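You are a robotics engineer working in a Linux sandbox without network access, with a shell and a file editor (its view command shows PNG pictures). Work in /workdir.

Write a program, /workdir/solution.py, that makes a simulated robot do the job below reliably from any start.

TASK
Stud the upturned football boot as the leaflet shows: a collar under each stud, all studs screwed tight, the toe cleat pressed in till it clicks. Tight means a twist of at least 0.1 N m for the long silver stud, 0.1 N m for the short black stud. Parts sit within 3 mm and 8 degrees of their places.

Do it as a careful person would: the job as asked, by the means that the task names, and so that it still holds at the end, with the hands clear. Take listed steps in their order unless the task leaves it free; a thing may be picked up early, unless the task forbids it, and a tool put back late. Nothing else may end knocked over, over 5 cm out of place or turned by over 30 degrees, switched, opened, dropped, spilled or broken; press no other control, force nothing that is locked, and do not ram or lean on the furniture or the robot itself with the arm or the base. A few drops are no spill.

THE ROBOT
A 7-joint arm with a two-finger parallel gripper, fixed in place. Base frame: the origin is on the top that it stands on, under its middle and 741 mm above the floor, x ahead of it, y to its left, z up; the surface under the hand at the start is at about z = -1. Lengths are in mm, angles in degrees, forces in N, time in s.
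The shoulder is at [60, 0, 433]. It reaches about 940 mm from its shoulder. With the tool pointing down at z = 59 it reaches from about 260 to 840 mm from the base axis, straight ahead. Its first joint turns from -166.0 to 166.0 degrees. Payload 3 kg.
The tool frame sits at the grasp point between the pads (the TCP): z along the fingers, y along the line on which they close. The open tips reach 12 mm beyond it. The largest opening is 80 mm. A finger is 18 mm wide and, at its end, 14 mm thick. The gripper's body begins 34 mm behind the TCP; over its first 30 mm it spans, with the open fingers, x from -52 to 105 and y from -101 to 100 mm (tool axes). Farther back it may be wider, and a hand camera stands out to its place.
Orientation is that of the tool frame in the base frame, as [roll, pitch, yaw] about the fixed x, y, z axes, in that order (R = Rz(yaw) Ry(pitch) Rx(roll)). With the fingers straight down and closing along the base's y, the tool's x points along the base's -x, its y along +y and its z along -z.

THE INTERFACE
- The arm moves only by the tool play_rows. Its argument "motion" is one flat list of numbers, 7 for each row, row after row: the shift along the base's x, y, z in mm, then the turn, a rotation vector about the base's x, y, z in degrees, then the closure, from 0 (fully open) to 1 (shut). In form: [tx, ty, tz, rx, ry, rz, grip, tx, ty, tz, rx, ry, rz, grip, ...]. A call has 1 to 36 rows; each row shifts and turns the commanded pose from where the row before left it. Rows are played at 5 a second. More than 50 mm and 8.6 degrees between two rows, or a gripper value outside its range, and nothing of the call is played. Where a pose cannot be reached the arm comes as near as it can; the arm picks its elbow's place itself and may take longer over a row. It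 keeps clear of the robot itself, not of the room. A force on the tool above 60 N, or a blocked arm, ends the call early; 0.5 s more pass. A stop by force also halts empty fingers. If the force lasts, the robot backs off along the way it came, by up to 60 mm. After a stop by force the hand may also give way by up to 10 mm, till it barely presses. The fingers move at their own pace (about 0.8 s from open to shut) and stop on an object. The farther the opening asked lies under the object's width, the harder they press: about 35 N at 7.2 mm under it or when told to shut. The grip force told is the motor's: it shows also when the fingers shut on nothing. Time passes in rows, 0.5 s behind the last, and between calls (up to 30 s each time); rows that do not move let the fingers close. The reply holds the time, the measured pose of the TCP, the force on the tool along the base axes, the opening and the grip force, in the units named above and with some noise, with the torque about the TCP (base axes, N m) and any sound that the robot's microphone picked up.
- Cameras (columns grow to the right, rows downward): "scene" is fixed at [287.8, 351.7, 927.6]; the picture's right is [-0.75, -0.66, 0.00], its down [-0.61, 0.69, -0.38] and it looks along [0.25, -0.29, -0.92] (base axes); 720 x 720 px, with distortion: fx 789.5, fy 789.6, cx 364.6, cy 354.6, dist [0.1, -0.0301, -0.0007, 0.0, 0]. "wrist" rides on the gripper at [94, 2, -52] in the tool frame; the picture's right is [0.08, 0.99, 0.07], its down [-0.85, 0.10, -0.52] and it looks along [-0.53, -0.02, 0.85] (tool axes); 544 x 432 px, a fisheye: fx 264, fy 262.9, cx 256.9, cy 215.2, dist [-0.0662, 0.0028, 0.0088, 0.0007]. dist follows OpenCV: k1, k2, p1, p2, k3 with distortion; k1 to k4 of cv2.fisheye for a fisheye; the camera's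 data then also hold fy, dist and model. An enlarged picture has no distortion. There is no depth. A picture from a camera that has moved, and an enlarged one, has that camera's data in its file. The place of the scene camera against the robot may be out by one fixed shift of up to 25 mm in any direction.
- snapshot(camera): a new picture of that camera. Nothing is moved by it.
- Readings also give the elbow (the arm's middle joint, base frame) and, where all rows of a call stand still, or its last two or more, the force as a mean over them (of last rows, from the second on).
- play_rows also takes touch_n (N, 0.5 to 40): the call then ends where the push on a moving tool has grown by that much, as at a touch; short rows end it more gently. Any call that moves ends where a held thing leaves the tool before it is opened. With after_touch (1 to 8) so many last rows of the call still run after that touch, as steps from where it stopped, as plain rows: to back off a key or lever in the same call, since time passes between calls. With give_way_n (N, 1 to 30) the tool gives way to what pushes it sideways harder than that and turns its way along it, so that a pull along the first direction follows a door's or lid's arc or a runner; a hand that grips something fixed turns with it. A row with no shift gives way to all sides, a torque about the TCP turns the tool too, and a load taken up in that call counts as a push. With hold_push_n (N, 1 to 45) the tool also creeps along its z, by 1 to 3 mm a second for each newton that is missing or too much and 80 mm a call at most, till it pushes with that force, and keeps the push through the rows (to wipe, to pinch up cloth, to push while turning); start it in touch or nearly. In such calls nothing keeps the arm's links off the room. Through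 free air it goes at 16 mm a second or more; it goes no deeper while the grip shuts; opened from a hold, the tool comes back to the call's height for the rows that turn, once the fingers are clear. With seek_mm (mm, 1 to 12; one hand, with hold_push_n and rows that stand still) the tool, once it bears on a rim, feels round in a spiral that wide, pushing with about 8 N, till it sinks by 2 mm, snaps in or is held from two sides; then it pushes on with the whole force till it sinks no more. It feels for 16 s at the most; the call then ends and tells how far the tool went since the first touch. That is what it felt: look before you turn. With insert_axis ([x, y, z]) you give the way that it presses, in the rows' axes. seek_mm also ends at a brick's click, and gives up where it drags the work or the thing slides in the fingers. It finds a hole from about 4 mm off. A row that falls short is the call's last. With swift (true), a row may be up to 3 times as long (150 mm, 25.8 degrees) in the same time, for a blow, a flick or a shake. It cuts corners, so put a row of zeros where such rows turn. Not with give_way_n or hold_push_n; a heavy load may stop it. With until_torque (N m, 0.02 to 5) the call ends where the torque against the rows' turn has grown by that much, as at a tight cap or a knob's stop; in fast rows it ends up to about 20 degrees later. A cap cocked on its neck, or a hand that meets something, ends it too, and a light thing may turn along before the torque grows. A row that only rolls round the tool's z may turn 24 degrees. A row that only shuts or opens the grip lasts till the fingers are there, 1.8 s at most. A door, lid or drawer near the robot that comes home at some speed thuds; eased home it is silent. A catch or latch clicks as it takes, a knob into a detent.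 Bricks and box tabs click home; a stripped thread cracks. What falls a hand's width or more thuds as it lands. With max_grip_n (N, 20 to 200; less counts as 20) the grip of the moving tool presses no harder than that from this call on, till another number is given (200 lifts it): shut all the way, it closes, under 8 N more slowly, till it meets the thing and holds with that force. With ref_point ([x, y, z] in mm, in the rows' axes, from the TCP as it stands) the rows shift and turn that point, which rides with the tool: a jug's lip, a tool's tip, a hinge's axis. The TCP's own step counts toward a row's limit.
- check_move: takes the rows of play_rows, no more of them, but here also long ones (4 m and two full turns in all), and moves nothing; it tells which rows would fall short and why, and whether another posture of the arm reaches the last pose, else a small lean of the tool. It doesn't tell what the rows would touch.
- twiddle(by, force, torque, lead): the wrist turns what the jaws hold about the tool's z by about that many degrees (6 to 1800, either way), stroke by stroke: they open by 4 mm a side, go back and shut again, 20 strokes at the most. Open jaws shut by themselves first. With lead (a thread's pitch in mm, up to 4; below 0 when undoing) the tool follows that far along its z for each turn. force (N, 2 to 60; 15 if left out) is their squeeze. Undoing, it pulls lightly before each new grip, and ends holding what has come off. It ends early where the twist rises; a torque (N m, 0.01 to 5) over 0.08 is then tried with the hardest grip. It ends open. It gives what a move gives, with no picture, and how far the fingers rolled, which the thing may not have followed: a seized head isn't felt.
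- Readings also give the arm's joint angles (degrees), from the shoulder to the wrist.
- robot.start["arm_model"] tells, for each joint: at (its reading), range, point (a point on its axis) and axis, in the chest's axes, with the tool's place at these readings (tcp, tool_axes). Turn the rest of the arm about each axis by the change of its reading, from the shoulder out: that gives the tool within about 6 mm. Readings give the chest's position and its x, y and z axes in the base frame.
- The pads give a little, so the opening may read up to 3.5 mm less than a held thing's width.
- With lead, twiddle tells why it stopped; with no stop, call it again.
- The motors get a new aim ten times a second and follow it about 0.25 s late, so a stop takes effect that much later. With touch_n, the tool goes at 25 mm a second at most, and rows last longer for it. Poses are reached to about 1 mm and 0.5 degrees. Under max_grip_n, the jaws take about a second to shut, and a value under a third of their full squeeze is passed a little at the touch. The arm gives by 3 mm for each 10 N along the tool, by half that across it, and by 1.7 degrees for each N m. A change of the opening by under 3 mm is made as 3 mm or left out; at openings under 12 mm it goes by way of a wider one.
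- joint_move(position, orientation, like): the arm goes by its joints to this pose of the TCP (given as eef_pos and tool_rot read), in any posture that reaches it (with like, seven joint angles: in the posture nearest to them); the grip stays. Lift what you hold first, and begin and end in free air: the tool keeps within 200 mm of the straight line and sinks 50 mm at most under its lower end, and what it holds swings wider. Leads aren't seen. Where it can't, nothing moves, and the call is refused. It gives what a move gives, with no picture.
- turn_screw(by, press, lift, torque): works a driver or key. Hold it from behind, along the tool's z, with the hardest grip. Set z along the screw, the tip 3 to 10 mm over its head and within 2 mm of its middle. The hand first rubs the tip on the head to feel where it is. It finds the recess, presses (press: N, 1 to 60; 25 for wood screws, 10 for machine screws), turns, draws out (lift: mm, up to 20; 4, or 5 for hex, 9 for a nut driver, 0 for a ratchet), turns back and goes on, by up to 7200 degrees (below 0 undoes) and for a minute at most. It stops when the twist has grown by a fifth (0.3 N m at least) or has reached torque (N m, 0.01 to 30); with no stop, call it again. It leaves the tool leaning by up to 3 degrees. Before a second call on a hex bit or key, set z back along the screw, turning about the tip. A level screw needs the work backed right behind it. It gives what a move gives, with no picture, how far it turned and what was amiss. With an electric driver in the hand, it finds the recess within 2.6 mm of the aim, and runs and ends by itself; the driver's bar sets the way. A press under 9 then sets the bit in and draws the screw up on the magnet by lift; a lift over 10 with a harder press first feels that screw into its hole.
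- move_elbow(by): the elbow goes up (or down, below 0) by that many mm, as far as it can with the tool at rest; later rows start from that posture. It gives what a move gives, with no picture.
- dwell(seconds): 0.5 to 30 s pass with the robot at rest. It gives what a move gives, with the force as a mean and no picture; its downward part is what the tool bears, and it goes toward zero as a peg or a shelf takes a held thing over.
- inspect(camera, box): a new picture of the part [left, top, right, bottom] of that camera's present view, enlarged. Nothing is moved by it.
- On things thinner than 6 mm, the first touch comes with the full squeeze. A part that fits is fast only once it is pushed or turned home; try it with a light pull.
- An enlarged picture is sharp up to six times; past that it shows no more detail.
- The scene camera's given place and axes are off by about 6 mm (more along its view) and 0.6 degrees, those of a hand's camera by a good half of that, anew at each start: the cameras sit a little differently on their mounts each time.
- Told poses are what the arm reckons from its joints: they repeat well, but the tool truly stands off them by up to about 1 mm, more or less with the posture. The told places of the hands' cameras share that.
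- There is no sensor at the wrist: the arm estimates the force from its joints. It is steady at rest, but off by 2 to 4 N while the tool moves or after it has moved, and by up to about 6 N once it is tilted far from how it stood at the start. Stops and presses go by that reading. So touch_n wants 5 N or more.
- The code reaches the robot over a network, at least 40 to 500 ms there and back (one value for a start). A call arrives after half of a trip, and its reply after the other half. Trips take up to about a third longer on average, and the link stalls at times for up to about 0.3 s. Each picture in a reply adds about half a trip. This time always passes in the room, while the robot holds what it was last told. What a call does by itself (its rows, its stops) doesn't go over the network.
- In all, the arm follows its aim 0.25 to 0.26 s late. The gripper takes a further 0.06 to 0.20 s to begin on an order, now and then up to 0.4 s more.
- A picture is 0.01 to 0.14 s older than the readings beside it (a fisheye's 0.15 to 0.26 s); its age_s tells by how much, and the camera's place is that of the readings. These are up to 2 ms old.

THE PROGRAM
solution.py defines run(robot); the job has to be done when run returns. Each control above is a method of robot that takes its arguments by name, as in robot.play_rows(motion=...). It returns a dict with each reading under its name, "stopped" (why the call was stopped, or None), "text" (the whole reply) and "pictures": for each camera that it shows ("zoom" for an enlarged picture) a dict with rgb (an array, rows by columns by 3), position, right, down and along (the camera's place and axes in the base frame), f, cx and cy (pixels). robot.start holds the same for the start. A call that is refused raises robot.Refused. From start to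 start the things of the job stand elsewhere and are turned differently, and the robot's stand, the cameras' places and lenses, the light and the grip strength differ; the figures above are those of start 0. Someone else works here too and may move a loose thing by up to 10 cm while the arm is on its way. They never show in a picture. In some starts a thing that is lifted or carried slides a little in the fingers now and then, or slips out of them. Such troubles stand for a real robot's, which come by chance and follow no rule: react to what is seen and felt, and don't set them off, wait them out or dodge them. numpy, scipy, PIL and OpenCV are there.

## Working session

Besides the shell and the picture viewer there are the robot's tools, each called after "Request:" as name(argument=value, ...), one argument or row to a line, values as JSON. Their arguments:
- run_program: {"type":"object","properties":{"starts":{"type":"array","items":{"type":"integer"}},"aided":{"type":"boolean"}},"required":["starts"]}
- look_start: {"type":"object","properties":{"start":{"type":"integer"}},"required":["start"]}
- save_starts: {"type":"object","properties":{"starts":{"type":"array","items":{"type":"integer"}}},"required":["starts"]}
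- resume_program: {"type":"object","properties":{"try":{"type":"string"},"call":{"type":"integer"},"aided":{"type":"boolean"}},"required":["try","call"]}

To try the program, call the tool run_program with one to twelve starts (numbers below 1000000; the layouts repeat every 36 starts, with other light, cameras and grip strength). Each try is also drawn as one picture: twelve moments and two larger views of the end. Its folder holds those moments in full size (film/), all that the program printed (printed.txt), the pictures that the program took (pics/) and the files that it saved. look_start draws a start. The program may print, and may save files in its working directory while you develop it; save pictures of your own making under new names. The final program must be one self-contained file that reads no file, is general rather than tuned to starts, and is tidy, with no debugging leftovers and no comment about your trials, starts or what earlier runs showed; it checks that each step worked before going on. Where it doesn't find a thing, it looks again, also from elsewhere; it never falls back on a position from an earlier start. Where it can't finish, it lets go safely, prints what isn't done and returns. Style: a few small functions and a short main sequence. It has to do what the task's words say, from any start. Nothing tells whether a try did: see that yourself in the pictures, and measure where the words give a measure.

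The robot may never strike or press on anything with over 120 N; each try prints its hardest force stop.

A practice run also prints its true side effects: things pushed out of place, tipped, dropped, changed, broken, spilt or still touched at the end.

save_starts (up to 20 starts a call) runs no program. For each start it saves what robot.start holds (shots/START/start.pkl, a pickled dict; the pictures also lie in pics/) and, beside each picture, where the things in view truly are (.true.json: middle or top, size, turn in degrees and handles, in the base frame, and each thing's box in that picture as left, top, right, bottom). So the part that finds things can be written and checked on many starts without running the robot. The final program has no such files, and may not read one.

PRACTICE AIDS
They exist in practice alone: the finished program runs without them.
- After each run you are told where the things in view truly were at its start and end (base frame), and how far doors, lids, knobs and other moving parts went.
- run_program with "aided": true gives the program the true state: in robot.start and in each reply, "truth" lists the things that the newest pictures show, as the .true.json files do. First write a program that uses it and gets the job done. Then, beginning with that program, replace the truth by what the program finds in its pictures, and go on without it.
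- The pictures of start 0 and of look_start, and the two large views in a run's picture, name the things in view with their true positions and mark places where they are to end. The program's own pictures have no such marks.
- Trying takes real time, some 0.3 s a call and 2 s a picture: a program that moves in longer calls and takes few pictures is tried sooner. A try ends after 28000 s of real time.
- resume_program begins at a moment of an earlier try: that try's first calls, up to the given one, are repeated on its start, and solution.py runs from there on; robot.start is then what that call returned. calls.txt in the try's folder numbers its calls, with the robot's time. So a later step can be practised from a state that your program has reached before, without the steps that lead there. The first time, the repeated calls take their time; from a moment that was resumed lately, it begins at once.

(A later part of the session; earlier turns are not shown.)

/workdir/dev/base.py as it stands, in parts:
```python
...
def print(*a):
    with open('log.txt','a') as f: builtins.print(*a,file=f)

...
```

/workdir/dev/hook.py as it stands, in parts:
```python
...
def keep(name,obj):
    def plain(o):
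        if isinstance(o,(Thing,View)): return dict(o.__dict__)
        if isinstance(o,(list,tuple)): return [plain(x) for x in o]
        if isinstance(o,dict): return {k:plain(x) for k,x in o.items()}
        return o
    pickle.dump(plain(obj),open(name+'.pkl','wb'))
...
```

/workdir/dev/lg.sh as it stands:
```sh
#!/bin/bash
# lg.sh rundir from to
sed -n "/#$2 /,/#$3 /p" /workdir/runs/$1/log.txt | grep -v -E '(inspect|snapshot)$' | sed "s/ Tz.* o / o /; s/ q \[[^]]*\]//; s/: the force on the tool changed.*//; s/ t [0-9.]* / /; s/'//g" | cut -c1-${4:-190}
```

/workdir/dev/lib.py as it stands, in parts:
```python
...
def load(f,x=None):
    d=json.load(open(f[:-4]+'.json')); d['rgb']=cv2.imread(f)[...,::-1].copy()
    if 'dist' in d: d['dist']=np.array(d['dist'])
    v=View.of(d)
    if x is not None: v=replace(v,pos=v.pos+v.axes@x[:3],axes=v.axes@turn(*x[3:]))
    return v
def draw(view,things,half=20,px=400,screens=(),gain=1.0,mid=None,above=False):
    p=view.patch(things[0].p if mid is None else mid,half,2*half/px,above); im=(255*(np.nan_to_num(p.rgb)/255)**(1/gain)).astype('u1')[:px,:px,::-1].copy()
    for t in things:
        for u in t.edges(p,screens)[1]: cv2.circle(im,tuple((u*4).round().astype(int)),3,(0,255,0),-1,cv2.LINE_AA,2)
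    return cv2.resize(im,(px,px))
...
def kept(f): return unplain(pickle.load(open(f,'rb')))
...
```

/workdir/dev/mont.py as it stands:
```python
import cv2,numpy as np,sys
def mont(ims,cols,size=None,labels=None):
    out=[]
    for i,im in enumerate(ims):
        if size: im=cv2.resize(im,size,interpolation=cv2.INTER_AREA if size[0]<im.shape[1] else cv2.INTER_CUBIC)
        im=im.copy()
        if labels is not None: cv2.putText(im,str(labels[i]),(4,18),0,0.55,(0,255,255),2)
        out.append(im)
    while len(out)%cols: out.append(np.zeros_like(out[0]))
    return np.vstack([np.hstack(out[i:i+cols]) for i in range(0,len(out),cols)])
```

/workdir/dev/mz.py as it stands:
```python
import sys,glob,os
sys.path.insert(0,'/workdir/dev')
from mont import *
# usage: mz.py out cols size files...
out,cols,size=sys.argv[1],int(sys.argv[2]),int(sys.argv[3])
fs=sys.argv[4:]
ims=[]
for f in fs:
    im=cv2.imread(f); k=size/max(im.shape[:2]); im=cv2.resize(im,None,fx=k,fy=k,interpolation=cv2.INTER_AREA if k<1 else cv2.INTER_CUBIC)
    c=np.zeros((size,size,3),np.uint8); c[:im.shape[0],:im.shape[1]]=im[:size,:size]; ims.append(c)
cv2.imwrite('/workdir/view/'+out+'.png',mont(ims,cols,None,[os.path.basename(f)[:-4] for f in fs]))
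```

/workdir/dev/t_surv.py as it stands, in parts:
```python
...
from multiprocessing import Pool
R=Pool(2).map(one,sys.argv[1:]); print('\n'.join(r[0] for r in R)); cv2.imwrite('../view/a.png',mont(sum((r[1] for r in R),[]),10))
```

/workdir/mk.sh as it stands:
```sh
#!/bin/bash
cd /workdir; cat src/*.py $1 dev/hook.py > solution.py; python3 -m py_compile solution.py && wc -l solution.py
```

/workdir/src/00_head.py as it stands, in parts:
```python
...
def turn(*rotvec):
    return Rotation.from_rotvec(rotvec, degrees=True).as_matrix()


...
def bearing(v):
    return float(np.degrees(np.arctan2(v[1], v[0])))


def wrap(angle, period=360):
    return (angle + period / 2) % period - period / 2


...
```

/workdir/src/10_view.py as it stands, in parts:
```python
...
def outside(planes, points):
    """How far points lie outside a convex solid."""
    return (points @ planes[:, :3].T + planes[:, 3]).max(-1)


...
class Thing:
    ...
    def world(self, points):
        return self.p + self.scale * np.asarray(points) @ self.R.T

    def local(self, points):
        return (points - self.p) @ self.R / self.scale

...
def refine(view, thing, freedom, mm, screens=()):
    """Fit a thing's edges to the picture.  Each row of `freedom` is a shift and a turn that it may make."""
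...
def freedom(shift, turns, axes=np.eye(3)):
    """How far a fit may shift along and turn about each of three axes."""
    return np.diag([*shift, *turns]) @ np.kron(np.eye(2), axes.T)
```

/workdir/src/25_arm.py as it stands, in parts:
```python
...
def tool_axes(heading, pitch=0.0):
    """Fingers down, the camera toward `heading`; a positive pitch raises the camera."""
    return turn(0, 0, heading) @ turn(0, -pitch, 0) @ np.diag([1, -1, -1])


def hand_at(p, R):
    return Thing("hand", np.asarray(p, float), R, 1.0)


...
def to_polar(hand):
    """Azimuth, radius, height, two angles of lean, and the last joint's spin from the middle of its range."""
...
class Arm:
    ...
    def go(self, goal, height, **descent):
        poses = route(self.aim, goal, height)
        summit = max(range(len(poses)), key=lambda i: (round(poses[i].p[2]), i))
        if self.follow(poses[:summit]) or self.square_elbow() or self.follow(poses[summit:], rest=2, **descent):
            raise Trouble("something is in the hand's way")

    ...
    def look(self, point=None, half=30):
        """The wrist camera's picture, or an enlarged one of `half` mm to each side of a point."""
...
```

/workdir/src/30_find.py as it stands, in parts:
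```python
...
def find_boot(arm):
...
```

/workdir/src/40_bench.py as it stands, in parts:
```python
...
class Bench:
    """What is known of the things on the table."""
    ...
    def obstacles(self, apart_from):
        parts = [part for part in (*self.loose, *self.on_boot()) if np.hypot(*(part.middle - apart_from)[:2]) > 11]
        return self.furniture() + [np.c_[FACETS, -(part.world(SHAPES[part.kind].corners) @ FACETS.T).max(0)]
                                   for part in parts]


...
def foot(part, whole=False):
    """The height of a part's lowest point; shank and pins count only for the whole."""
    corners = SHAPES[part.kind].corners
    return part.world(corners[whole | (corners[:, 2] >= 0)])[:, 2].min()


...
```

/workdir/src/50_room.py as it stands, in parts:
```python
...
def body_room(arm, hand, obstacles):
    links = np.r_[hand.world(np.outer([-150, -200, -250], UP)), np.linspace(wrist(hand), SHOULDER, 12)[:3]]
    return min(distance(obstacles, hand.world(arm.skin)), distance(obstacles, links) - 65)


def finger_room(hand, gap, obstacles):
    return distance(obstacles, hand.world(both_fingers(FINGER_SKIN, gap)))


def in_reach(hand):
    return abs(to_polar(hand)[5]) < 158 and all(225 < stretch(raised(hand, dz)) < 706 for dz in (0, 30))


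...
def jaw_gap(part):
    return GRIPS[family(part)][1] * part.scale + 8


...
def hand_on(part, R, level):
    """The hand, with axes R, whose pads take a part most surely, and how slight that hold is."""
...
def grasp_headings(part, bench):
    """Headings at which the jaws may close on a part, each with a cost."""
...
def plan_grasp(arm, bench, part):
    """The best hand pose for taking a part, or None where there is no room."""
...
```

```bash
cd /workdir && dev/lg.sh 016_start24 1 16 150; for r in 009 010 011 012; do echo == $r; grep -v -E '^(zoom|\[\()' runs/${r}_start0/log.txt | head -12 | sed 's/ T \[[^]]*\]//; s/: the force on the tool changed.*//; s/\[.mean force.*//' | cut -c1-150; done
```

```text
  #1 play9 {touch_n: 6} [613.6,155.8,140.5] [-179.9,12.1,-148.6] F [-0.9,-0.2,-0.2] o 14.30 stopped in row 3
centre <hand [613.6 155.8 140.5] yaw -148.6 tilt 167.9 s 1.0000 sc 0.00>
  #2 play2  [614.6,156.2,145.6] [-179.8,12.2,-148.6] F [-0.1,-1.1,0.0] o 14.30
  #3 play10 {touch_n: 6} [614.0,156.0,140.6] [-179.9,12.1,-148.6] F [-1.9,-1.2,1.5] o 14.30 stopped in row 6
probe [0, 0] [0.4 0.2 0.1] [-1.90, -1.20, 1.50] 14.30
  #4 play2  [614.9,155.7,144.9] [-179.9,12.1,-148.6] F [-0.3,-0.7,-1.1] o 14.30
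  #5 play10 {touch_n: 6} [615.3,155.9,140.6] [-179.8,12.1,-148.6] F [0.8,-0.6,1.0] o 14.30 stopped in row 8
probe [0.70, 0] [1.7 0.1 0.1] [0.80, -0.60, 1.00] 14.30
  #6 play2  [614.4,155.8,144.4] [-179.9,12.1,-148.6] F [1.8,-0.1,-0.3] o 14.30
  #7 play10 {touch_n: 6} [614.7,156.2,140.6] [-179.8,12.1,-148.6] F [1.3,-0.7,0.4] o 14.30 stopped in row 9
probe [1.40, 0] [1.1 0.4 0.1] [1.30, -0.70, 0.40] 14.30
  #8 play2  [615.5,155.5,144.0] [-179.9,12.1,-148.6] F [-0.1,-0.2,-0.6] o 14.30
  #9 play10 {touch_n: 6} [615.9,156.0,141.0] [-179.9,12.1,-148.6] F [0.8,-0.1,0.4] o 14.00 stopped in row 7
probe [2.10, 0] [2.3 0.2 0.5] [0.80, -0.10, 0.40] 14.00
  #10 play2  [615.9,155.8,144.1] [-179.9,12.1,-148.6] F [0.6,-1.3,-1.5] o 14.00
  #11 play10 {touch_n: 6} [616.0,155.3,141.0] [-179.9,12.2,-148.6] F [1.0,0.0,0.2] o 12.70 stopped in row 5
probe [3, 0] [ 2.4 -0.5  0.5] [1.00, 0.00, 0.20] 12.70
  #12 play2  [613.4,155.9,141.2] [-179.9,12.1,-148.6] F [4.4,1.7,-9.5] o 12.70
  #13 play10 {touch_n: 6} [613.4,155.9,141.2] [-179.7,12.0,-148.5] F [0.5,0.4,-0.6] o 12.70 stopped in row 8
probe [-0.70, 0] [-0.2  0.1  0.7] [0.50, 0.40, -0.60] 12.70
  #14 play2  [612.6,155.9,141.1] [179.7,12.0,-148.6] F [5.0,3.2,-7.0] o 12.70
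  #15 play10 {touch_n: 6} [612.6,155.9,141.1] [179.8,12.0,-148.6] F [0.5,1.4,0.2] o 12.70 stopped in row 8
probe [-1.40, 0] [-1.   0.1  0.6] [0.50, 1.40, 0.20] 12.70
  #16 play2  [611.0,155.9,141.1] [179.7,12.0,-148.6] F [4.6,1.2,-6.7] o 12.70
== 009
twiddle t 207.9 [551.8, 175.8, 136.0] [179.9, 0.1, 175.7] F [-1.1, -0.6, 1.0] o 21.9 0.0 q7 23.6 | False 
0.1 t 230.8 [551.6, 175.7, 136.0] [179.9, -0.3, 173.8] F [-0.6, -0.3, 0.0] o 22.2 0.2 q7 25.0 | True 
0.15 t 255.6 [551.2, 175.5, 136.2] [179.9, -0.2, 174.1] F [0.1, -2.3, 0.8] o 21.9 0.0 q7 24.6 | True 
0.2 t 273.5 [551.2, 175.8, 136.6] [179.9, -0.6, 173.9] F [0.4, 0.4, 0.8] o 22.2 0.1 q7 24.6 | False 
0.25 t 291.4 [551.4, 176.0, 136.6] [-180.0, -0.4, 173.6] F [-1.4, -0.8, 1.2] o 22.2 0.1 q7 25.0 | False 
0.3 t 308.9 [551.3, 175.9, 136.6] [-179.8, -0.3, 173.2] F [-0.3, -0.5, 2.1] o 22.2 0.0 q7 25.5 | False 
0.4 t 332.8 [551.7, 176.1, 136.3] [179.9, -0.4, 172.3] F [0.0, -0.6, 1.6] o 21.9 0.1 q7 25.9 | True 
0.5 t 349.4 [551.7, 176.4, 137.7] [179.9, -0.2, 172.1] F [-0.8, -2.5, 0.3] o 21.9 0.0 q7 26.2 | False 
0.65 t 374.2 [551.5, 176.6, 138.2] [179.9, -0.1, 171.0] F [-0.2, 1.1, 0.4] o 21.6 0.0 q7 27.2 | False 
0.8 t 404.8 [552.0, 176.6, 138.4] [179.9, 0.1, 169.2] F [0.2, 0.0, -0.2] o 21.6 0.0 q7 28.7 | True 
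1.0 t 421.8 [551.1, 176.8, 138.5] [179.9, -0.1, 169.3] F [0.2, -1.2, 1.1] o 21.9 0.1 q7 28.5 | False 
== 010
first t 54.6 [550.9, 175.7, 138.2] [179.9, -0.2, 123.1] F [-2.9, -2.1, 2.7] o 12.9 20.1 q7 82.0 | False []
back t 60.5 [550.6, 176.2, 136.6] [179.7, -0.2, 3.2] F [-0.2, -0.4, 0.9] o 12.9 19.2 q7 -124.6 | False 
fwd t 62.2 [550.6, 176.0, 136.6] [-180.0, 0.0, -44.8] F [-1.2, -1.2, 1.5] o 12.9 19.9 q7 -81.8 | True ['stopped in row 3: the torque grew by the amoun
back t 66.2 [550.6, 176.0, 136.3] [180.0, -0.1, 97.1] F [0.4, -0.4, 1.5] o 21.0 0.0 q7 -209.0 | False ['out of reach, approached as far as the arm can
fwd t 69.4 [549.8, 176.0, 136.3] [179.8, -0.1, -143.2] F [-2.9, -3.0, 0.4] o 12.9 19.7 q7 31.3 | False []
back t 75.2 [550.4, 176.6, 136.9] [-179.9, 0.2, 97.2] F [-1.7, -2.1, 0.7] o 12.9 19.9 q7 -209.0 | False 
fwd t 80.0 [550.3, 176.2, 136.4] [179.9, -0.1, -143.0] F [-0.6, -0.8, 1.2] o 12.9 20.4 q7 31.1 | False []
back t 84.5 [550.4, 176.3, 136.9] [179.9, -0.1, 97.1] F [-0.8, -0.7, 0.3] o 12.9 20.4 q7 -209.0 | False 
fwd t 87.7 [550.4, 176.3, 136.4] [-180.0, -0.1, -143.1] F [-1.4, -1.5, 1.2] o 12.9 20.4 q7 31.2 | False []
back t 91.9 [550.2, 176.4, 136.6] [179.7, 0.3, 97.2] F [-1.6, 0.6, 0.9] o 12.9 20.3 q7 -208.7 | False 
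fwd t 95.8 [550.1, 176.4, 136.1] [179.9, -0.1, -142.8] F [-1.2, -0.6, -1.4] o 12.9 20.4 q7 30.9 | False []
back t 101.2 [550.2, 175.8, 138.0] [179.8, 0.2, 97.0] F [-1.6, -0.8, 3.7] o 12.9 20.7 q7 -208.7 | False 
== 011
up t 53.6 [551.6, 176.5, 145.3] [179.9, -0.1, -176.9] F [0.1, -0.9, 1.9] o 12.9 20.2 q7 32.5 | False []
[0, 0] t 54.9 [550.0, 176.6, 144.5] [179.9, -0.1, -176.9] F [0.2, -1.4, 1.7] o 12.9 20.2 q7 32.7 | False []
touch t 57.3 [550.0, 176.3, 138.1] [179.9, -0.1, -176.9] F [0.0, -0.9, 0.4] o 12.9 20.3 q7 33.0 | True ['stopped in row 8
give t 58.9 [550.0, 176.3, 138.0] [179.9, 0.0, -176.8] F [0.0, -0.1, 5.0] o 12.9 20.1 q7 33.0 | False 
seek t 76.1 [552.4, 175.2, 135.5] [179.8, 0.1, -177.3] F [-0.7, 3.1, 6.7] o 12.9 19.5 q7 32.6 | False 
up t 77.6 [551.6, 173.2, 141.2] [179.8, 0.1, -176.3] F [-1.5, 0.4, 0.6] o 12.9 19.6 q7 31.2 | False []
[1, 0] t 79.0 [550.5, 173.8, 140.5] [179.8, 0.0, -176.4] F [-1.5, -0.2, 0.4] o 12.9 20.1 q7 31.4 | False []
touch t 80.9 [549.6, 174.1, 137.6] [179.8, 0.0, -176.3] F [-1.5, 0.5, -0.2] o 12.9 19.9 q7 31.6 | True ['stopped in row 6
give t 82.5 [550.4, 174.4, 135.8] [179.9, 0.1, -176.4] F [-1.2, -1.0, 6.4] o 12.9 19.7 q7 31.7 | False 
seek t 99.5 [551.2, 177.6, 135.6] [179.8, -0.1, -177.3] F [-6.8, -4.0, 9.9] o 12.9 20.0 q7 31.8 | False 
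up t 101.0 [551.0, 179.1, 140.5] [179.7, -0.1, -176.7] F [-0.2, 0.8, 0.6] o 12.9 20.1 q7 31.1 | False []
[0, 1.6] t 102.2 [551.0, 179.1, 140.6] [179.7, -0.1, -176.7] F [-0.3, 0.8, 0.6] o 12.9 19.9 q7 31.1 | False []
== 012
turn15 t 53.9 [551.4, 176.1, 137.7] [179.9, -0.1, 167.7] F [-2.0, -2.2, 7.8] o 12.9 20.2 q7 45.7 | False []
pull t 55.6 [551.4, 176.1, 137.7] [179.9, -0.1, 167.8] F [-0.4, -1.2, 2.4] o 12.9 20.2 q7 45.6 | True ['stopped in row 5
touch t 57.6 [551.4, 176.1, 137.7] [179.9, -0.1, 167.8] F [-0.2, -1.0, 2.3] o 12.9 20.3 q7 45.5 | True ['stopped in row 3
turn30 t 59.0 [551.0, 175.4, 137.9] [179.8, -0.2, 137.9] F [-1.6, -1.6, 1.2] o 12.9 19.8 q7 69.9 | False []
pull t 60.6 [551.0, 175.4, 137.9] [179.8, -0.2, 138.1] F [-1.2, -1.4, 1.1] o 12.9 19.7 q7 69.8 | True ['stopped in row 4
touch t 62.5 [551.0, 175.4, 137.9] [179.8, -0.2, 138.1] F [-0.5, -1.2, 1.2] o 12.9 20.2 q7 69.8 | True ['stopped in row 3
turn60 t 64.4 [550.3, 175.5, 137.7] [-179.9, -0.1, 78.0] F [-2.3, -2.3, 0.9] o 12.9 19.9 q7 118.6 | False []
pull t 66.0 [550.3, 175.7, 137.7] [-179.9, -0.1, 78.2] F [-3.0, -2.4, 0.9] o 12.9 20.3 q7 116.6 | True ['stopped in row 4
touch t 67.9 [550.4, 175.8, 137.7] [-180.0, -0.2, 78.2] F [-0.7, -1.7, 0.4] o 12.9 20.0 q7 114.4 | True ['stopped in row 4
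turn90 t 69.5 [549.9, 175.8, 136.3] [-179.9, 0.2, 33.5] F [-1.5, -4.3, -5.3] o 12.9 20.4 q7 119.8 | False ['out of reach, approached as far as the arm
pull t 70.6 [550.0, 176.2, 136.3] [-179.9, 0.0, 33.5] F [0.6, -2.1, 0.5] o 12.9 19.8 q7 118.7 | True ['stopped in row 1
touch t 72.6 [550.0, 176.2, 136.3] [-179.9, 0.0, 33.5] F [0.4, -1.3, 1.2] o 12.9 20.2 q7 118.7 | True ['stopped in row 3
```

```bash
cd /workdir/dev && cat >> lib.py <<'E'
class Rb: pass
def world_of(f):
    D=kept(f); st=int(f.split('start')[1].split('/')[0]); r=Rb(); r.start=pickle.load(open(f'/workdir/shots/{st%36}/start.pkl','rb')); arm=Arm(r); arm.mount=D.pop('mount')
    return arm,Bench(**{k:v for k,v in D.items() if k in Bench.__dataclass_fields__})
def why(arm,bench,p,n=6):
    ob=bench.obstacles(p.middle); rows=[]
    for (hd,c),pi in itertools.product(grasp_headings(p,bench),range(-25,56,5)):
        h,sl=hand_on(p,tool_axes(hd,pi),foot(p))
        if in_reach(h):
            f=finger_room(h,jaw_gap(p),ob); b=body_room(arm,h,ob)
            rows.append((min(f+4,b),round(wrap(hd-bearing(bench.boot.R[:,0]))),pi,round(f,1),round(b,1),round(sl,1),int(np.argmin([outside(o,h.world(arm.skin)).min() for o in ob]))))
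    return [r[1:] for r in sorted(rows)[::-1][:n]]
E
cat > t_why.py <<'E'
from lib import *
for f in sys.argv[1:]:
    arm,bench=world_of(f); print(f,'leaflet',bench.boot.local(bench.leaflet.p)*bench.boot.scale)
    for p in bench.loose:
        if plan_grasp(arm,bench,p) is None: print(p.kind,(bench.boot.local(p.p)*p.scale).round(),'tilt',round(p.tilt),to_polar(p)[1].round(),str(why(arm,bench,p)).replace('np.float64',''))
E
OMP_NUM_THREADS=1 python3 t_why.py $(for s in 0 8 24; do ls ../runs/015_start$s/bench* | head -1; done)
```

```text
../runs/015_start0/bench111.pkl leaflet [  16.53  170.37 -116.12]
blue collar [-243.  120. -116.] tilt 0 727.0 [(105, -10, (-4.0), (18.0), (0.9), 8), (90, -10, (-4.0), (24.6), (0.9), 0), (82, -10, (-4.0), (14.1), (0.9), 8), (-75, 10, (-4.0), (18.0), (0.9), 8), (-82, 10, (-4.0), (22.3), (0.9), 19), (-98, 10, (-4.0), (23.1), (0.9), 1)]
orange collar [ -58.  120. -116.] tilt 0 577.0 [(-82, 25, (-5.4), (-0.7), (1.3), 5), (-98, 25, (-5.4), (-0.7), (1.3), 8), (-105, 25, (-5.4), (0.2), (1.3), 8), (-90, 25, (-5.4), (-1.2), (1.3), 5), (-75, 25, (-5.4), (-1.4), (1.3), 5), (-112, 20, (-5.5), (-3.6), (1.2), 5)]
../runs/015_start8/bench103.pkl leaflet [  83.29  174.96 -120.66]
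blue collar [-254.  127. -121.] tilt 0 716.0 [(98, 20, (-2.5), (2.2), (1.1), 17), (-82, -20, (-2.5), (2.2), (1.1), 1), (98, 15, (-2.7), (9.3), (1.0), 17), (-82, -15, (-2.7), (9.3), (1.0), 1), (90, 25, (-3.6), (3.2), (1.2), 16), (90, 30, (-3.6), (0.7), (1.3), 1)]
../runs/015_start24/bench110.pkl leaflet [  92.82  175.8  -115.01]
orange collar [-257.  -43. -115.] tilt 0 718.0 [(0, 10, (-3.9), (18.3), (0.9), 3), (172, -10, (-3.9), (20.6), (0.9), 19), (8, 10, (-3.9), (19.7), (0.9), 3), (-8, 10, (-3.9), (18.4), (0.9), 3), (-172, -10, (-3.9), (21.1), (0.9), 19), (-180, -10, (-3.9), (20.6), (0.9), 19)]
blue collar [-106.  121. -115.] tilt 0 646.0 [(105, -10, (-3.9), (-0.5), (0.9), 8), (105, -5, (-5.0), (-1.0), (0.7), 8), (-112, 5, (-5.2), (7.0), (0.7), 5), (112, -5, (-5.2), (8.0), (0.7), 8), (-120, 10, (-5.3), (10.0), (0.9), 5), (120, -10, (-5.3), (4.1), (0.9), 8)]
```

```bash
cd /workdir/dev && cat > t_fit.py <<'E'
from lib import *
ims=[]
for f in sys.argv[1:]:
    D=kept(f); v,t,sc=D['view'],D['things'][0],D['screens']
    ims.append(draw(v,[],16,330,mid=t.middle,gain=1.3))
    for yaw in(0,30):
        u=refine(v,replace(t,R=t.R@turn(0,0,yaw)),freedom([1,1,0],[0,0,4]),0.12,sc); ims.append(cv2.putText(draw(v,[u],16,330,sc,mid=t.middle,gain=1.3),f'{u.score:.2f}',(4,20),0,.7,(0,0,255),2))
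cv2.imwrite('../view/a.png',mont(ims,6))
E
python3 t_fit.py ../runs/015_start0/f0{144_held,159_done}.pkl ../runs/015_start8/f0136_held.pkl ../runs/015_start24/f0131_held.pkl
```

```text
(no output)
```

View /workdir/view/a.png

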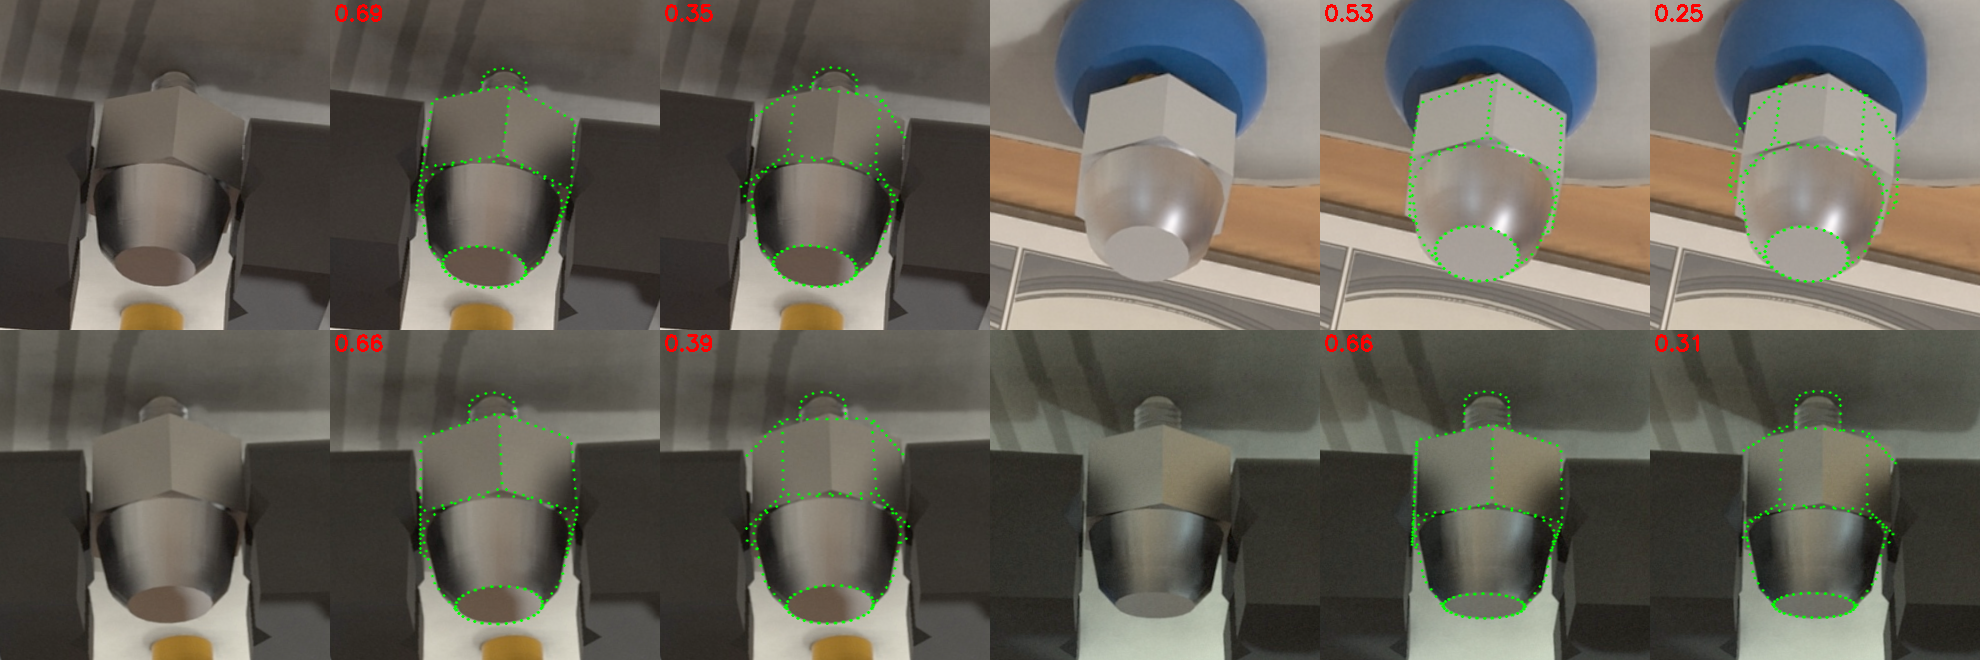

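```bash
cd /workdir && grep -h -o "the commanded pose[^']*\('s[^']*\)\?" runs/00[7-9]*/log.txt runs/01[0-2]*/log.txt | sort | uniq -c | cut -c1-400; grep -h -E "^take" runs/015*/log.txt | tr '\n' ' '; grep -h -E "^(relocate|gauge)" runs/015_start29/log.txt | cut -c1-170 | head -24; grep -B3 "hand's way" runs/015_start29/log.txt | head -8 | cut -c1-250
```

```text
      3 the commanded pose is now the measured one
      2 the commanded pose now lies on the row's line, as far along as the tool got ["stopped in row 3: the force on the tool changed by as much as was asked; the commanded pose now lies on the row
      1 the commanded pose now lies on the row's line, as far along as the tool got"]
take [-0.1   0.44 -0.73] take [-0.31 -0.22 -0.58] take [ 0.44 -0.01 -0.68] take [ 0.38 -0.71 -0.85] take [-0.42 -0.56 -0.58] take [-0.05  0.41 -0.9 ] take [ 1.13 -0.11 -0.64] take [-0.33  0.52 -0.81] take [ 0.1  -0.34 -0.91] take [ 0.13 -0.29 -0.91] take [-0.16 -0.37 -0.84] take [ 0.5  -0.13 -0.5 ] take [ 0.12  0.33 -0.92] take [-0.31  0.37 -0.3 ] relocate <boot [ 365.86 -307.69  132.3 ] yaw 174.5 tilt 0.0 s 1.0689 sc 0.88> [1.01 0.06 0.  ]
gauge <blue collar [ 401.3  -302.99  132.88] yaw 2.1 tilt 2.8 s 1.0689 sc 0.75> in hand [ 4.96  0.17 13.5 ] was [ 4.95 -0.07 14.01] slant -2.41 -15.20
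relocate <boot [ 367.46 -280.2   132.3 ] yaw 176.3 tilt 0.0 s 1.0689 sc 0.86> [1.62 0.51 0.  ]
relocate <boot [ 367.08 -280.09  132.3 ] yaw 176.4 tilt 0.0 s 1.0689 sc 0.88> [ 6.35 -0.12  0.  ]
gauge <blue collar [ 402.47 -274.54  132.53] yaw -4.5 tilt 1.1 s 1.0689 sc 0.73> in hand [ 0.17  0.33 12.67] was [-0.34 -0.08 13.02] slant -1.00 -0.20
gauge <orange collar [ 400.09 -272.98  132.52] yaw -6.1 tilt 1.0 s 1.0689 sc 0.85> in hand [ 0.55  0.01 13.18] was [ 0.17  0.17 13.89] slant 3.88 5.00
gauge <orange collar [ 400.65 -273.28  132.56] yaw -6.5 tilt 1.2 s 1.0689 sc 0.80> in hand [ 0.64 -0.08 13.04] was [-0.19  0.06 13.75] slant 3.48 4.80
relocate <boot [ 367.11 -280.06  132.3 ] yaw 176.4 tilt 0.0 s 1.0689 sc 0.77> [ 1.16 -0.36  0.  ]
gauge <orange collar [ 406.36 -274.04  133.41] yaw -11.6 tilt 5.3 s 1.0689 sc 0.80> in hand [ 1.71  0.09 13.19] was [ 0.81  0.49 13.6 ] slant -5.28 -5.00
relocate <boot [ 368.01 -280.08  132.3 ] yaw 176.3 tilt 0.0 s 1.0689 sc 0.74> [-0.17 -0.12  0.  ]
gauge <orange collar [ 409.58 -275.59  132.55] yaw -4.5 tilt 1.2 s 1.0689 sc 0.75> in hand [ 0.97  0.13 11.96] was [-0.14 -0.1  12.72] slant -0.49 0.30
relocate <boot [ 366.84 -280.38  132.3 ] yaw 176.4 tilt 0.0 s 1.0689 sc 0.75> [ 8.08 -0.51  0.  ]
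relocate <boot [ 367.78 -280.22  132.3 ] yaw 176.3 tilt 0.0 s 1.0689 sc 0.71> [ 1.37 -0.28  0.  ]
gauge <orange collar [ 407.35 -274.16  132.51] yaw 173.6 tilt 1.0 s 1.0689 sc 0.77> in hand [ 0.36  0.14 12.19] was [ 0.97  0.13 11.96] slant -0.80 -0.49
relocate <boot [ 361.43 -343.76  132.3 ] yaw 177.4 tilt 0.0 s 1.0689 sc 0.74> [ 3.22 -5.34  0.  ]
gauge <black stud [ 395.   -337.11  139.82] yaw 9.9 tilt 0.8 s 1.0689 sc 0.69> in hand [-0.65  0.05 13.68] was [-0.15 -0.31 14.13] slant 4.29 5.10
relocate <boot [ 361.57 -343.38  132.3 ] yaw 177.3 tilt 0.0 s 1.0689 sc 0.68> [ 0.8  -0.36  0.  ]
gauge <black stud [ 395.55 -337.08  139.86] yaw 103.6 tilt 1.9 s 1.0689 sc 0.68> in hand [-0.89 -0.07 14.21] was [-0.65  0.05 13.68] slant 2.27 4.29
  #113 play3  t 338.10 [-14.0,-507.5,330.3] [179.9,-24.8,81.7] F [-2.0,-1.6,2.6] Tz -0.14 o 32.20 q [-85,16,-14,111,3,78,-3]
  #114 inspect
  #115 play27  t 347.40 [8.5,-520.3,330.0] [179.8,-23.7,84.5] F [-1.9,1.5,1.6] Tz -0.17 o 32.20 q [-84,16,-13,110,3,78,-3] the wrist leant on something, up to 53 N hardest press of base, trunk or arm so far: 50 N stops so far: 1 stopped in row 5: the
TROUBLE something is in the hand's way
--
  #176 play3  t 521.20 [-14.3,-507.4,329.7] [179.7,-24.7,81.8] F [-2.8,1.9,-0.4] Tz -0.15 o 24.70 q [-73,17,-27,111,7,79,-6] hardest press of base, trunk or arm so far: 50 N stops so far: 1
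  #177 inspect
  #178 play27  t 531.70 [3.5,-506.4,329.7] [179.9,-24.2,83.7] F [-3.3,0.1,1.4] Tz -0.06 o 24.70 q [-72,16,-26,113,6,78,-5] the wrist leant on something, up to 48 N hardest press of base, trunk or arm so far: 50 N stops so far: 2 stopped in row 5: the
```

```bash
cd /workdir && sed -n '/#106 /,/#117 /p' runs/015_start29/log.txt | cut -c1-420 | grep play | cut -c1-330; ls runs/015_start29/film | head -20 | tr '\n' ' '; sed -n '112,117p' runs/015_start29/calls.txt
```

```text
  #106 play12  t 313.40 [418.5,-181.6,330.0] [179.9,-25.0,153.4] F [-1.8,-2.1,2.0] Tz -0.18 o 32.20 q [-45,-2,18,134,1,73,-1]
  #107 play3  t 314.80 [418.8,-181.7,330.0] [-180.0,-25.0,153.4] F [-1.8,-2.0,2.1] Tz -0.17 o 32.20 q [-45,-2,18,134,1,73,-1]
  #109 play25  t 324.60 [54.9,-329.7,329.8] [179.5,-24.8,89.2] F [-1.1,1.3,2.1] Tz -0.14 o 32.20 q [-79,-15,-12,148,-2,71,2]
  #110 play3  t 326.00 [54.4,-328.8,330.0] [179.6,-24.8,89.3] F [-1.3,0.9,2.1] Tz -0.14 o 32.20 q [-79,-15,-12,148,-2,71,2]
  #112 play9  t 336.60 [-14.2,-507.7,330.2] [179.9,-24.9,81.7] F [-2.2,-1.6,2.7] Tz -0.15 o 32.20 q [-85,16,-14,111,3,79,-3]
  #113 play3  t 338.10 [-14.0,-507.5,330.3] [179.9,-24.8,81.7] F [-2.0,-1.6,2.6] Tz -0.14 o 32.20 q [-85,16,-14,111,3,78,-3]
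  #115 play27  t 347.40 [8.5,-520.3,330.0] [179.8,-23.7,84.5] F [-1.9,1.5,1.6] Tz -0.17 o 32.20 q [-84,16,-13,110,3,78,-3] the wrist leant on something, up to 53 N hardest press of base, trunk or arm so far: 50 N stops so far: 1 stopped in row 5: the arm was blocked (hand on something outside)
  #116 play33  t 356.50 [477.7,-404.1,329.8] [-179.9,-0.4,-48.2] F [-1.6,0.3,1.4] Tz 0.04 o 32.20 q [-70,14,27,118,-8,49,-170] the wrist leant on something, up to 24 N hardest press of base, trunk or arm so far: 50 N stops so far: 1
  #117 play12  t 359.70 [477.0,-404.6,54.8] [-179.9,-0.4,-48.4] F [-2.8,0.1,1.6] Tz 0.01 o 32.20 q [-60,47,14,113,-27,22,-157] hardest press of base, trunk or arm so far: 50 N stops so far: 1
00_0s.png 01_42s.png 02_65s.png 03_131s.png 04_221s.png 05_337s.png 06_425s.png 07_618s.png 08_853s.png 09_1121s.png 10_1248s.png 11_1397s.png 112 336.6 s play_rows
113 338.1 s play_rows
114 338.6 s inspect
115 347.4 s play_rows
116 356.5 s play_rows
117 359.7 s play_rows
```

View /workdir/runs/015_start29/film.png

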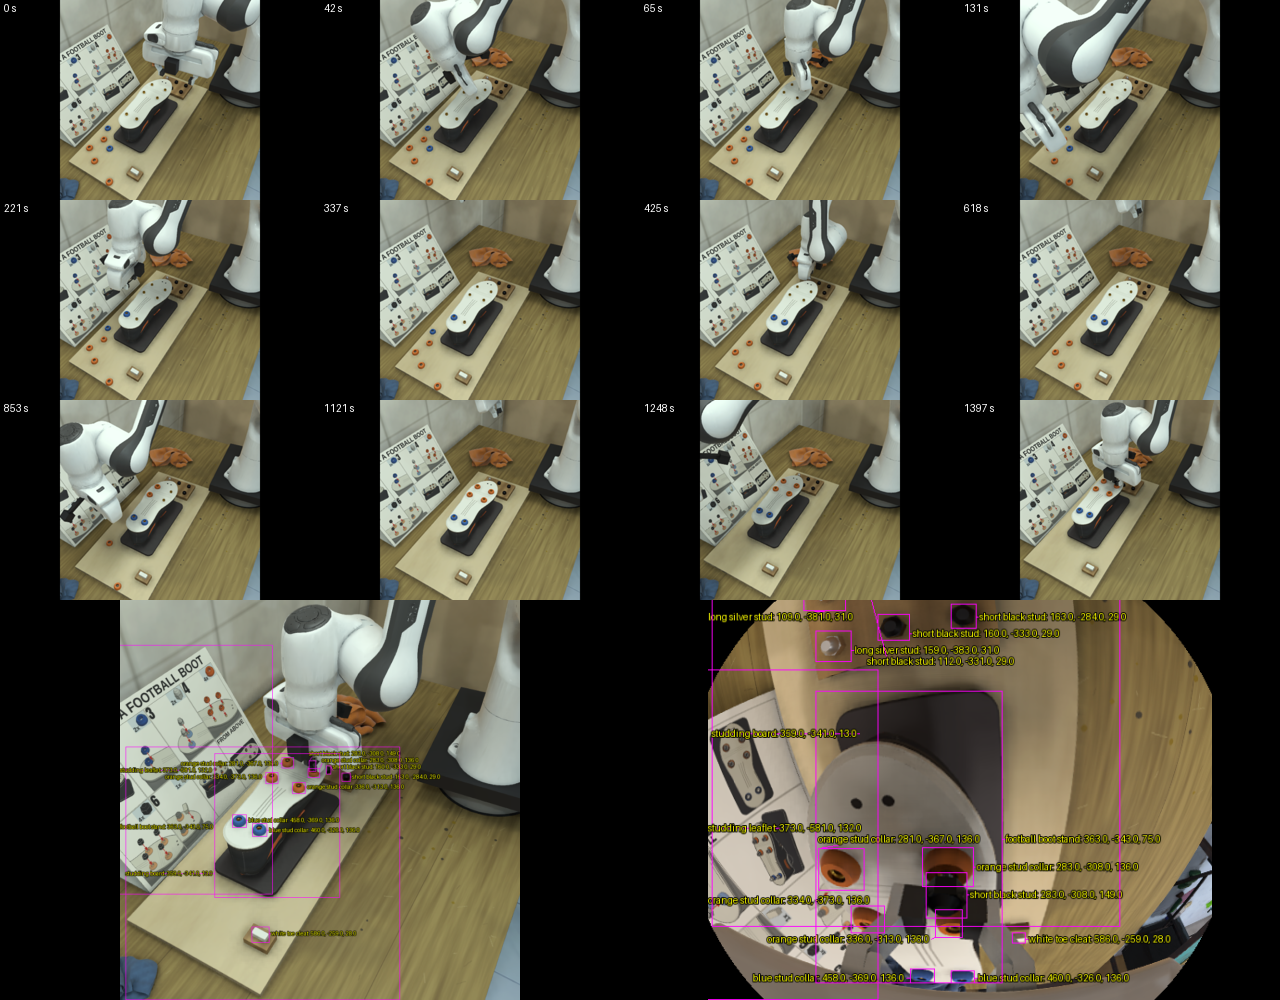

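```bash
cd /workdir && python3 dev/mz.py a 3 620 runs/015_start29/film/05_337s.png runs/015_start29/film/10_1248s.png shots/29/pics/000_scene.png; python3 -c "
import json
for s in (29,0,8,24):
    d=json.load(open(f'shots/{s}/pics/000_scene.json')); print(s,d['position'])
"; grep -h "leant" runs/015_start*/log.txt | cut -c1-150
```

```text
29 [896.5, -3.1, 736.6]
0 [287.8, 351.7, 927.6]
8 [496.8, 901.2, 395.1]
24 [761.7, 865.6, 1092.3]
  #115 play27  t 347.40 [8.5,-520.3,330.0] [179.8,-23.7,84.5] F [-1.9,1.5,1.6] Tz -0.17 o 32.20 q [-84,16,-13,110,3,78,-3] the wrist leant on somethin
  #116 play33  t 356.50 [477.7,-404.1,329.8] [-179.9,-0.4,-48.2] F [-1.6,0.3,1.4] Tz 0.04 o 32.20 q [-70,14,27,118,-8,49,-170] the wrist leant on some
  #178 play27  t 531.70 [3.5,-506.4,329.7] [179.9,-24.2,83.7] F [-3.3,0.1,1.4] Tz -0.06 o 24.70 q [-72,16,-26,113,6,78,-5] the wrist leant on somethin
  #205 play27  t 642.10 [4.7,-519.2,329.6] [-180.0,-24.0,83.8] F [-1.6,-1.4,1.2] Tz 0.08 o 24.70 q [-93,16,-3,110,1,78,-1] the wrist leant on somethin
  #206 play15  t 646.50 [113.6,-323.7,329.2] [180.0,0.0,161.3] F [-0.8,0.4,2.3] Tz -0.02 o 24.70 q [-81,-31,0,165,0,46,-62] the wrist leant on somethi
  #230 play27  t 753.40 [0.8,-503.7,328.8] [180.0,-24.8,83.3] F [0.1,0.0,-0.3] Tz 0.05 o 24.70 q [-91,14,-6,113,1,78,-1] the wrist leant on something,
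  #402 play27  t 1143.30 [4.4,-517.7,330.8] [179.8,-24.3,83.4] F [-0.9,1.4,2.3] Tz -0.09 o 26.60 q [-88,16,-9,110,3,78,-2] the wrist leant on somethin
  #403 play22  t 1149.00 [156.8,-279.7,330.8] [-173.2,-34.1,11.6] F [-2.2,2.1,-0.4] Tz -0.20 o 26.60 q [-83,-29,-5,164,34,63,58] the wrist leant on so
  #445 play27  t 1304.10 [6.7,-519.5,329.8] [179.7,-24.0,84.3] F [-0.8,2.2,1.9] Tz 0.02 o 25.60 q [-94,16,-2,110,1,78,-1] the wrist leant on something
  #446 play13  t 1308.20 [113.6,-282.1,328.7] [178.9,-6.8,125.1] F [-2.3,-0.2,1.8] Tz -0.03 o 25.60 q [-81,-36,3,167,0,55,-24] the wrist leant on some
```

View /workdir/view/a.png

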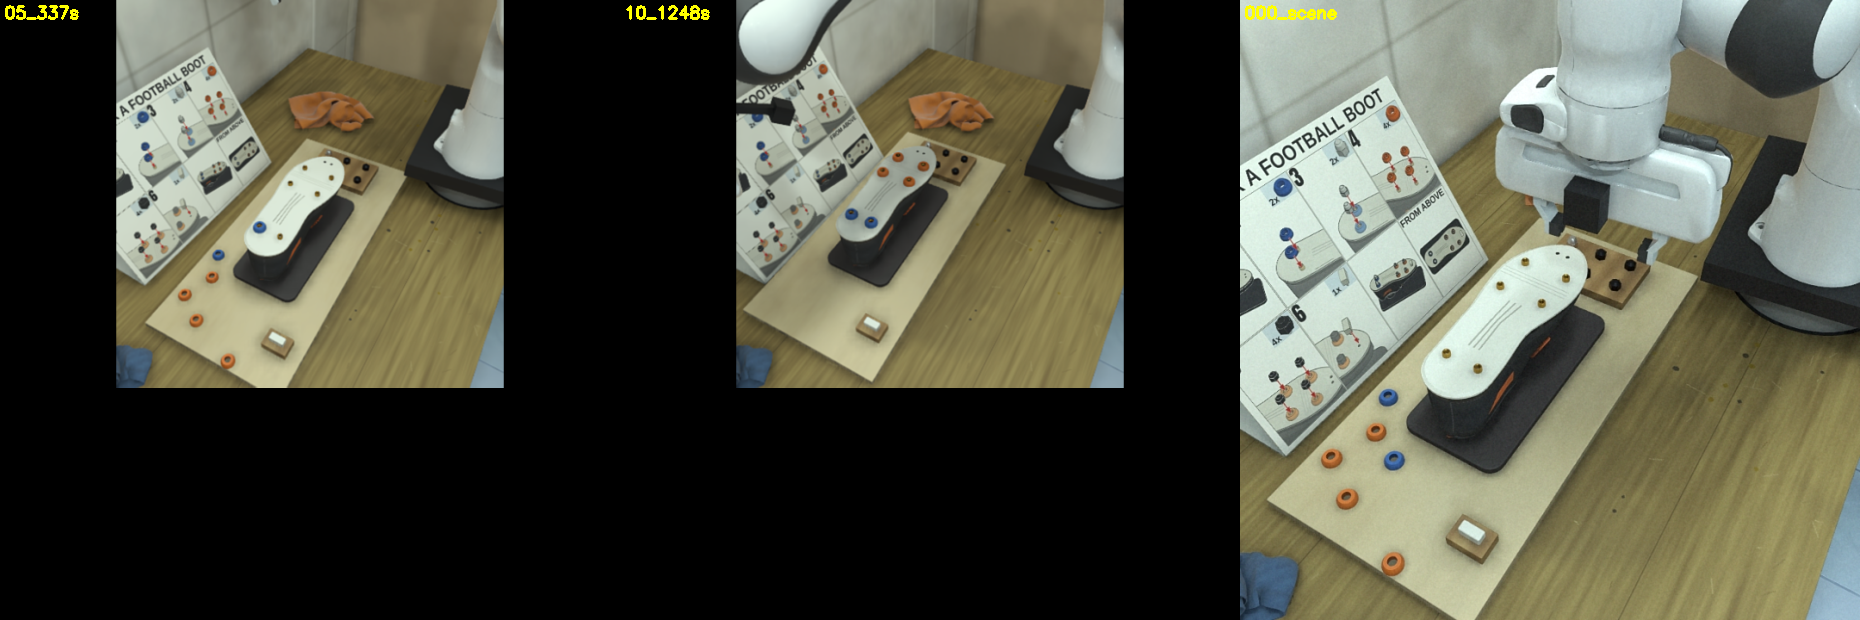

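```bash
cd /workdir && cat > dev/x5.py <<'E'


def run(robot):
    arm = Arm(robot)
    boot=find_boot(arm); out=[]
    yaw=bearing(boot.R[:,0])
    for x in (-60,90):
        p=boot.world([x,-110,0]); p[2]=330
        arm.go(hand_at(p,tool_axes(yaw-90,-45)),330); out.append(arm.look())
    keep('room',dict(boot=boot,views=out))
E
./mk.sh dev/x5.py
```

```text
1135 solution.py
```

Request:
run_program(
  starts=[29,0],
  aided=true,
)

```text
start 29: the program ran to its end; ended at 18 s after 7 calls; force stops 0; side effects: none; picture: runs/017_start29/film.png
truly, at the start (base frame, mm): blue stud collar middle [472.0, -430.0, 16.0], turned -57.0 degrees; blue stud collar middle [546.0, -371.0, 16.0], turned 142.0 degrees; orange stud collar middle [575.0, -438.0, 16.0], turned 118.0 degrees; orange stud collar middle [610.0, -390.0, 16.0], turned 134.0 degrees; orange stud collar middle [651.0, -300.0, 16.0], turned 73.0 degrees; orange stud collar middle [522.0, -413.0, 16.0], turned -43.0 degrees; long silver stud middle [160.0, -341.0, 31.0], turned -84.0 degrees; long silver stud middle [111.0, -337.0, 31.0], turned -114.0 degrees; short black stud middle [116.0, -288.0, 29.0], turned 158.0 degrees; short black stud middle [164.0, -292.0, 29.0], turned 175.0 degrees; short black stud middle [119.0, -239.0, 29.0], turned 94.0 degrees; short black stud middle [169.0, -243.0, 29.0], turned 134.0 degrees; white toe cleat middle [593.0, -237.0, 28.0], turned -5.0 degrees; football boot stand middle [367.0, -308.0, 75.0], turned 175.0 degrees; studding board middle [362.0, -309.0, 13.0], turned 175.0 degrees; studding leaflet middle [372.0, -569.0, 132.0], turned 174.0 degrees
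truly, at the end (base frame, mm): blue stud collar middle [472.0, -430.0, 16.0], turned -57.0 degrees; blue stud collar middle [546.0, -371.0, 16.0], turned 142.0 degrees; orange stud collar middle [575.0, -438.0, 16.0], turned 118.0 degrees; orange stud collar middle [610.0, -390.0, 16.0], turned 134.0 degrees; orange stud collar middle [651.0, -300.0, 16.0], turned 73.0 degrees; orange stud collar middle [522.0, -413.0, 16.0], turned -43.0 degrees; long silver stud middle [160.0, -341.0, 31.0], turned -84.0 degrees; long silver stud middle [111.0, -337.0, 31.0], turned -114.0 degrees; short black stud middle [116.0, -288.0, 29.0], turned 158.0 degrees; short black stud middle [164.0, -292.0, 29.0], turned 175.0 degrees; short black stud middle [119.0, -239.0, 29.0], turned 94.0 degrees; short black stud middle [169.0, -243.0, 29.0], turned 134.0 degrees; white toe cleat middle [593.0, -237.0, 28.0], turned -5.0 degrees; football boot stand middle [367.0, -308.0, 75.0], turned 175.0 degrees; studding board middle [362.0, -309.0, 13.0], turned 175.0 degrees

start 0: the program ran to its end; ended at 18 s after 7 calls; force stops 0; side effects: none; picture: runs/017_start0/film.png
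truly, at the start (base frame, mm): blue stud collar middle [757.0, 194.0, 14.0], turned 177.0 degrees; blue stud collar middle [691.0, 240.0, 14.0], turned 78.0 degrees; orange stud collar middle [676.0, 78.0, 3.0], turned 18.0 degrees; orange stud collar middle [710.0, 191.0, 14.0], turned -79.0 degrees; orange stud collar middle [740.0, 348.0, 3.0], turned -144.0 degrees; orange stud collar middle [633.0, 64.0, 14.0], turned -32.0 degrees; long silver stud middle [356.0, -55.0, 28.0], turned -57.0 degrees; long silver stud middle [388.0, -85.0, 28.0], turned -166.0 degrees; short black stud middle [386.0, -24.0, 26.0], turned -116.0 degrees; short black stud middle [417.0, -53.0, 26.0], turned -133.0 degrees; short black stud middle [325.0, -25.0, 26.0], turned 106.0 degrees; short black stud middle [355.0, 6.0, 26.0], turned 47.0 degrees; white toe cleat middle [583.0, 299.0, 24.0], turned 47.0 degrees; football boot stand middle [505.0, 102.0, 66.0], turned -133.0 degrees; studding board middle [505.0, 102.0, 11.0], turned -133.0 degrees; studding leaflet middle [691.0, -96.0, 132.0], turned -133.0 degrees
truly, at the end (base frame, mm): blue stud collar middle [757.0, 194.0, 14.0], turned 177.0 degrees; blue stud collar middle [691.0, 240.0, 14.0], turned 78.0 degrees; orange stud collar middle [676.0, 78.0, 3.0], turned 18.0 degrees; orange stud collar middle [710.0, 191.0, 14.0], turned -79.0 degrees; orange stud collar middle [740.0, 348.0, 3.0], turned -144.0 degrees; orange stud collar middle [633.0, 64.0, 14.0], turned -32.0 degrees; long silver stud middle [356.0, -55.0, 28.0], turned -57.0 degrees; long silver stud middle [388.0, -85.0, 28.0], turned -166.0 degrees; short black stud middle [386.0, -24.0, 26.0], turned -116.0 degrees; short black stud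 middle [417.0, -53.0, 26.0], turned -133.0 degrees; short black stud middle [325.0, -25.0, 26.0], turned 106.0 degrees; short black stud middle [355.0, 6.0, 26.0], turned 47.0 degrees; white toe cleat middle [583.0, 299.0, 24.0], turned 47.0 degrees; football boot stand middle [505.0, 102.0, 66.0], turned -133.0 degrees; studding board middle [505.0, 102.0, 11.0], turned -133.0 degrees; studding leaflet middle [691.0, -96.0, 132.0], turned -133.0 degrees
```

```bash
cd /workdir && python3 dev/mz.py a 2 760 $(for s in 29 0; do ls runs/017_start$s/pics/*wrist.png | tail -2; done)
```

```text
(no output)
```

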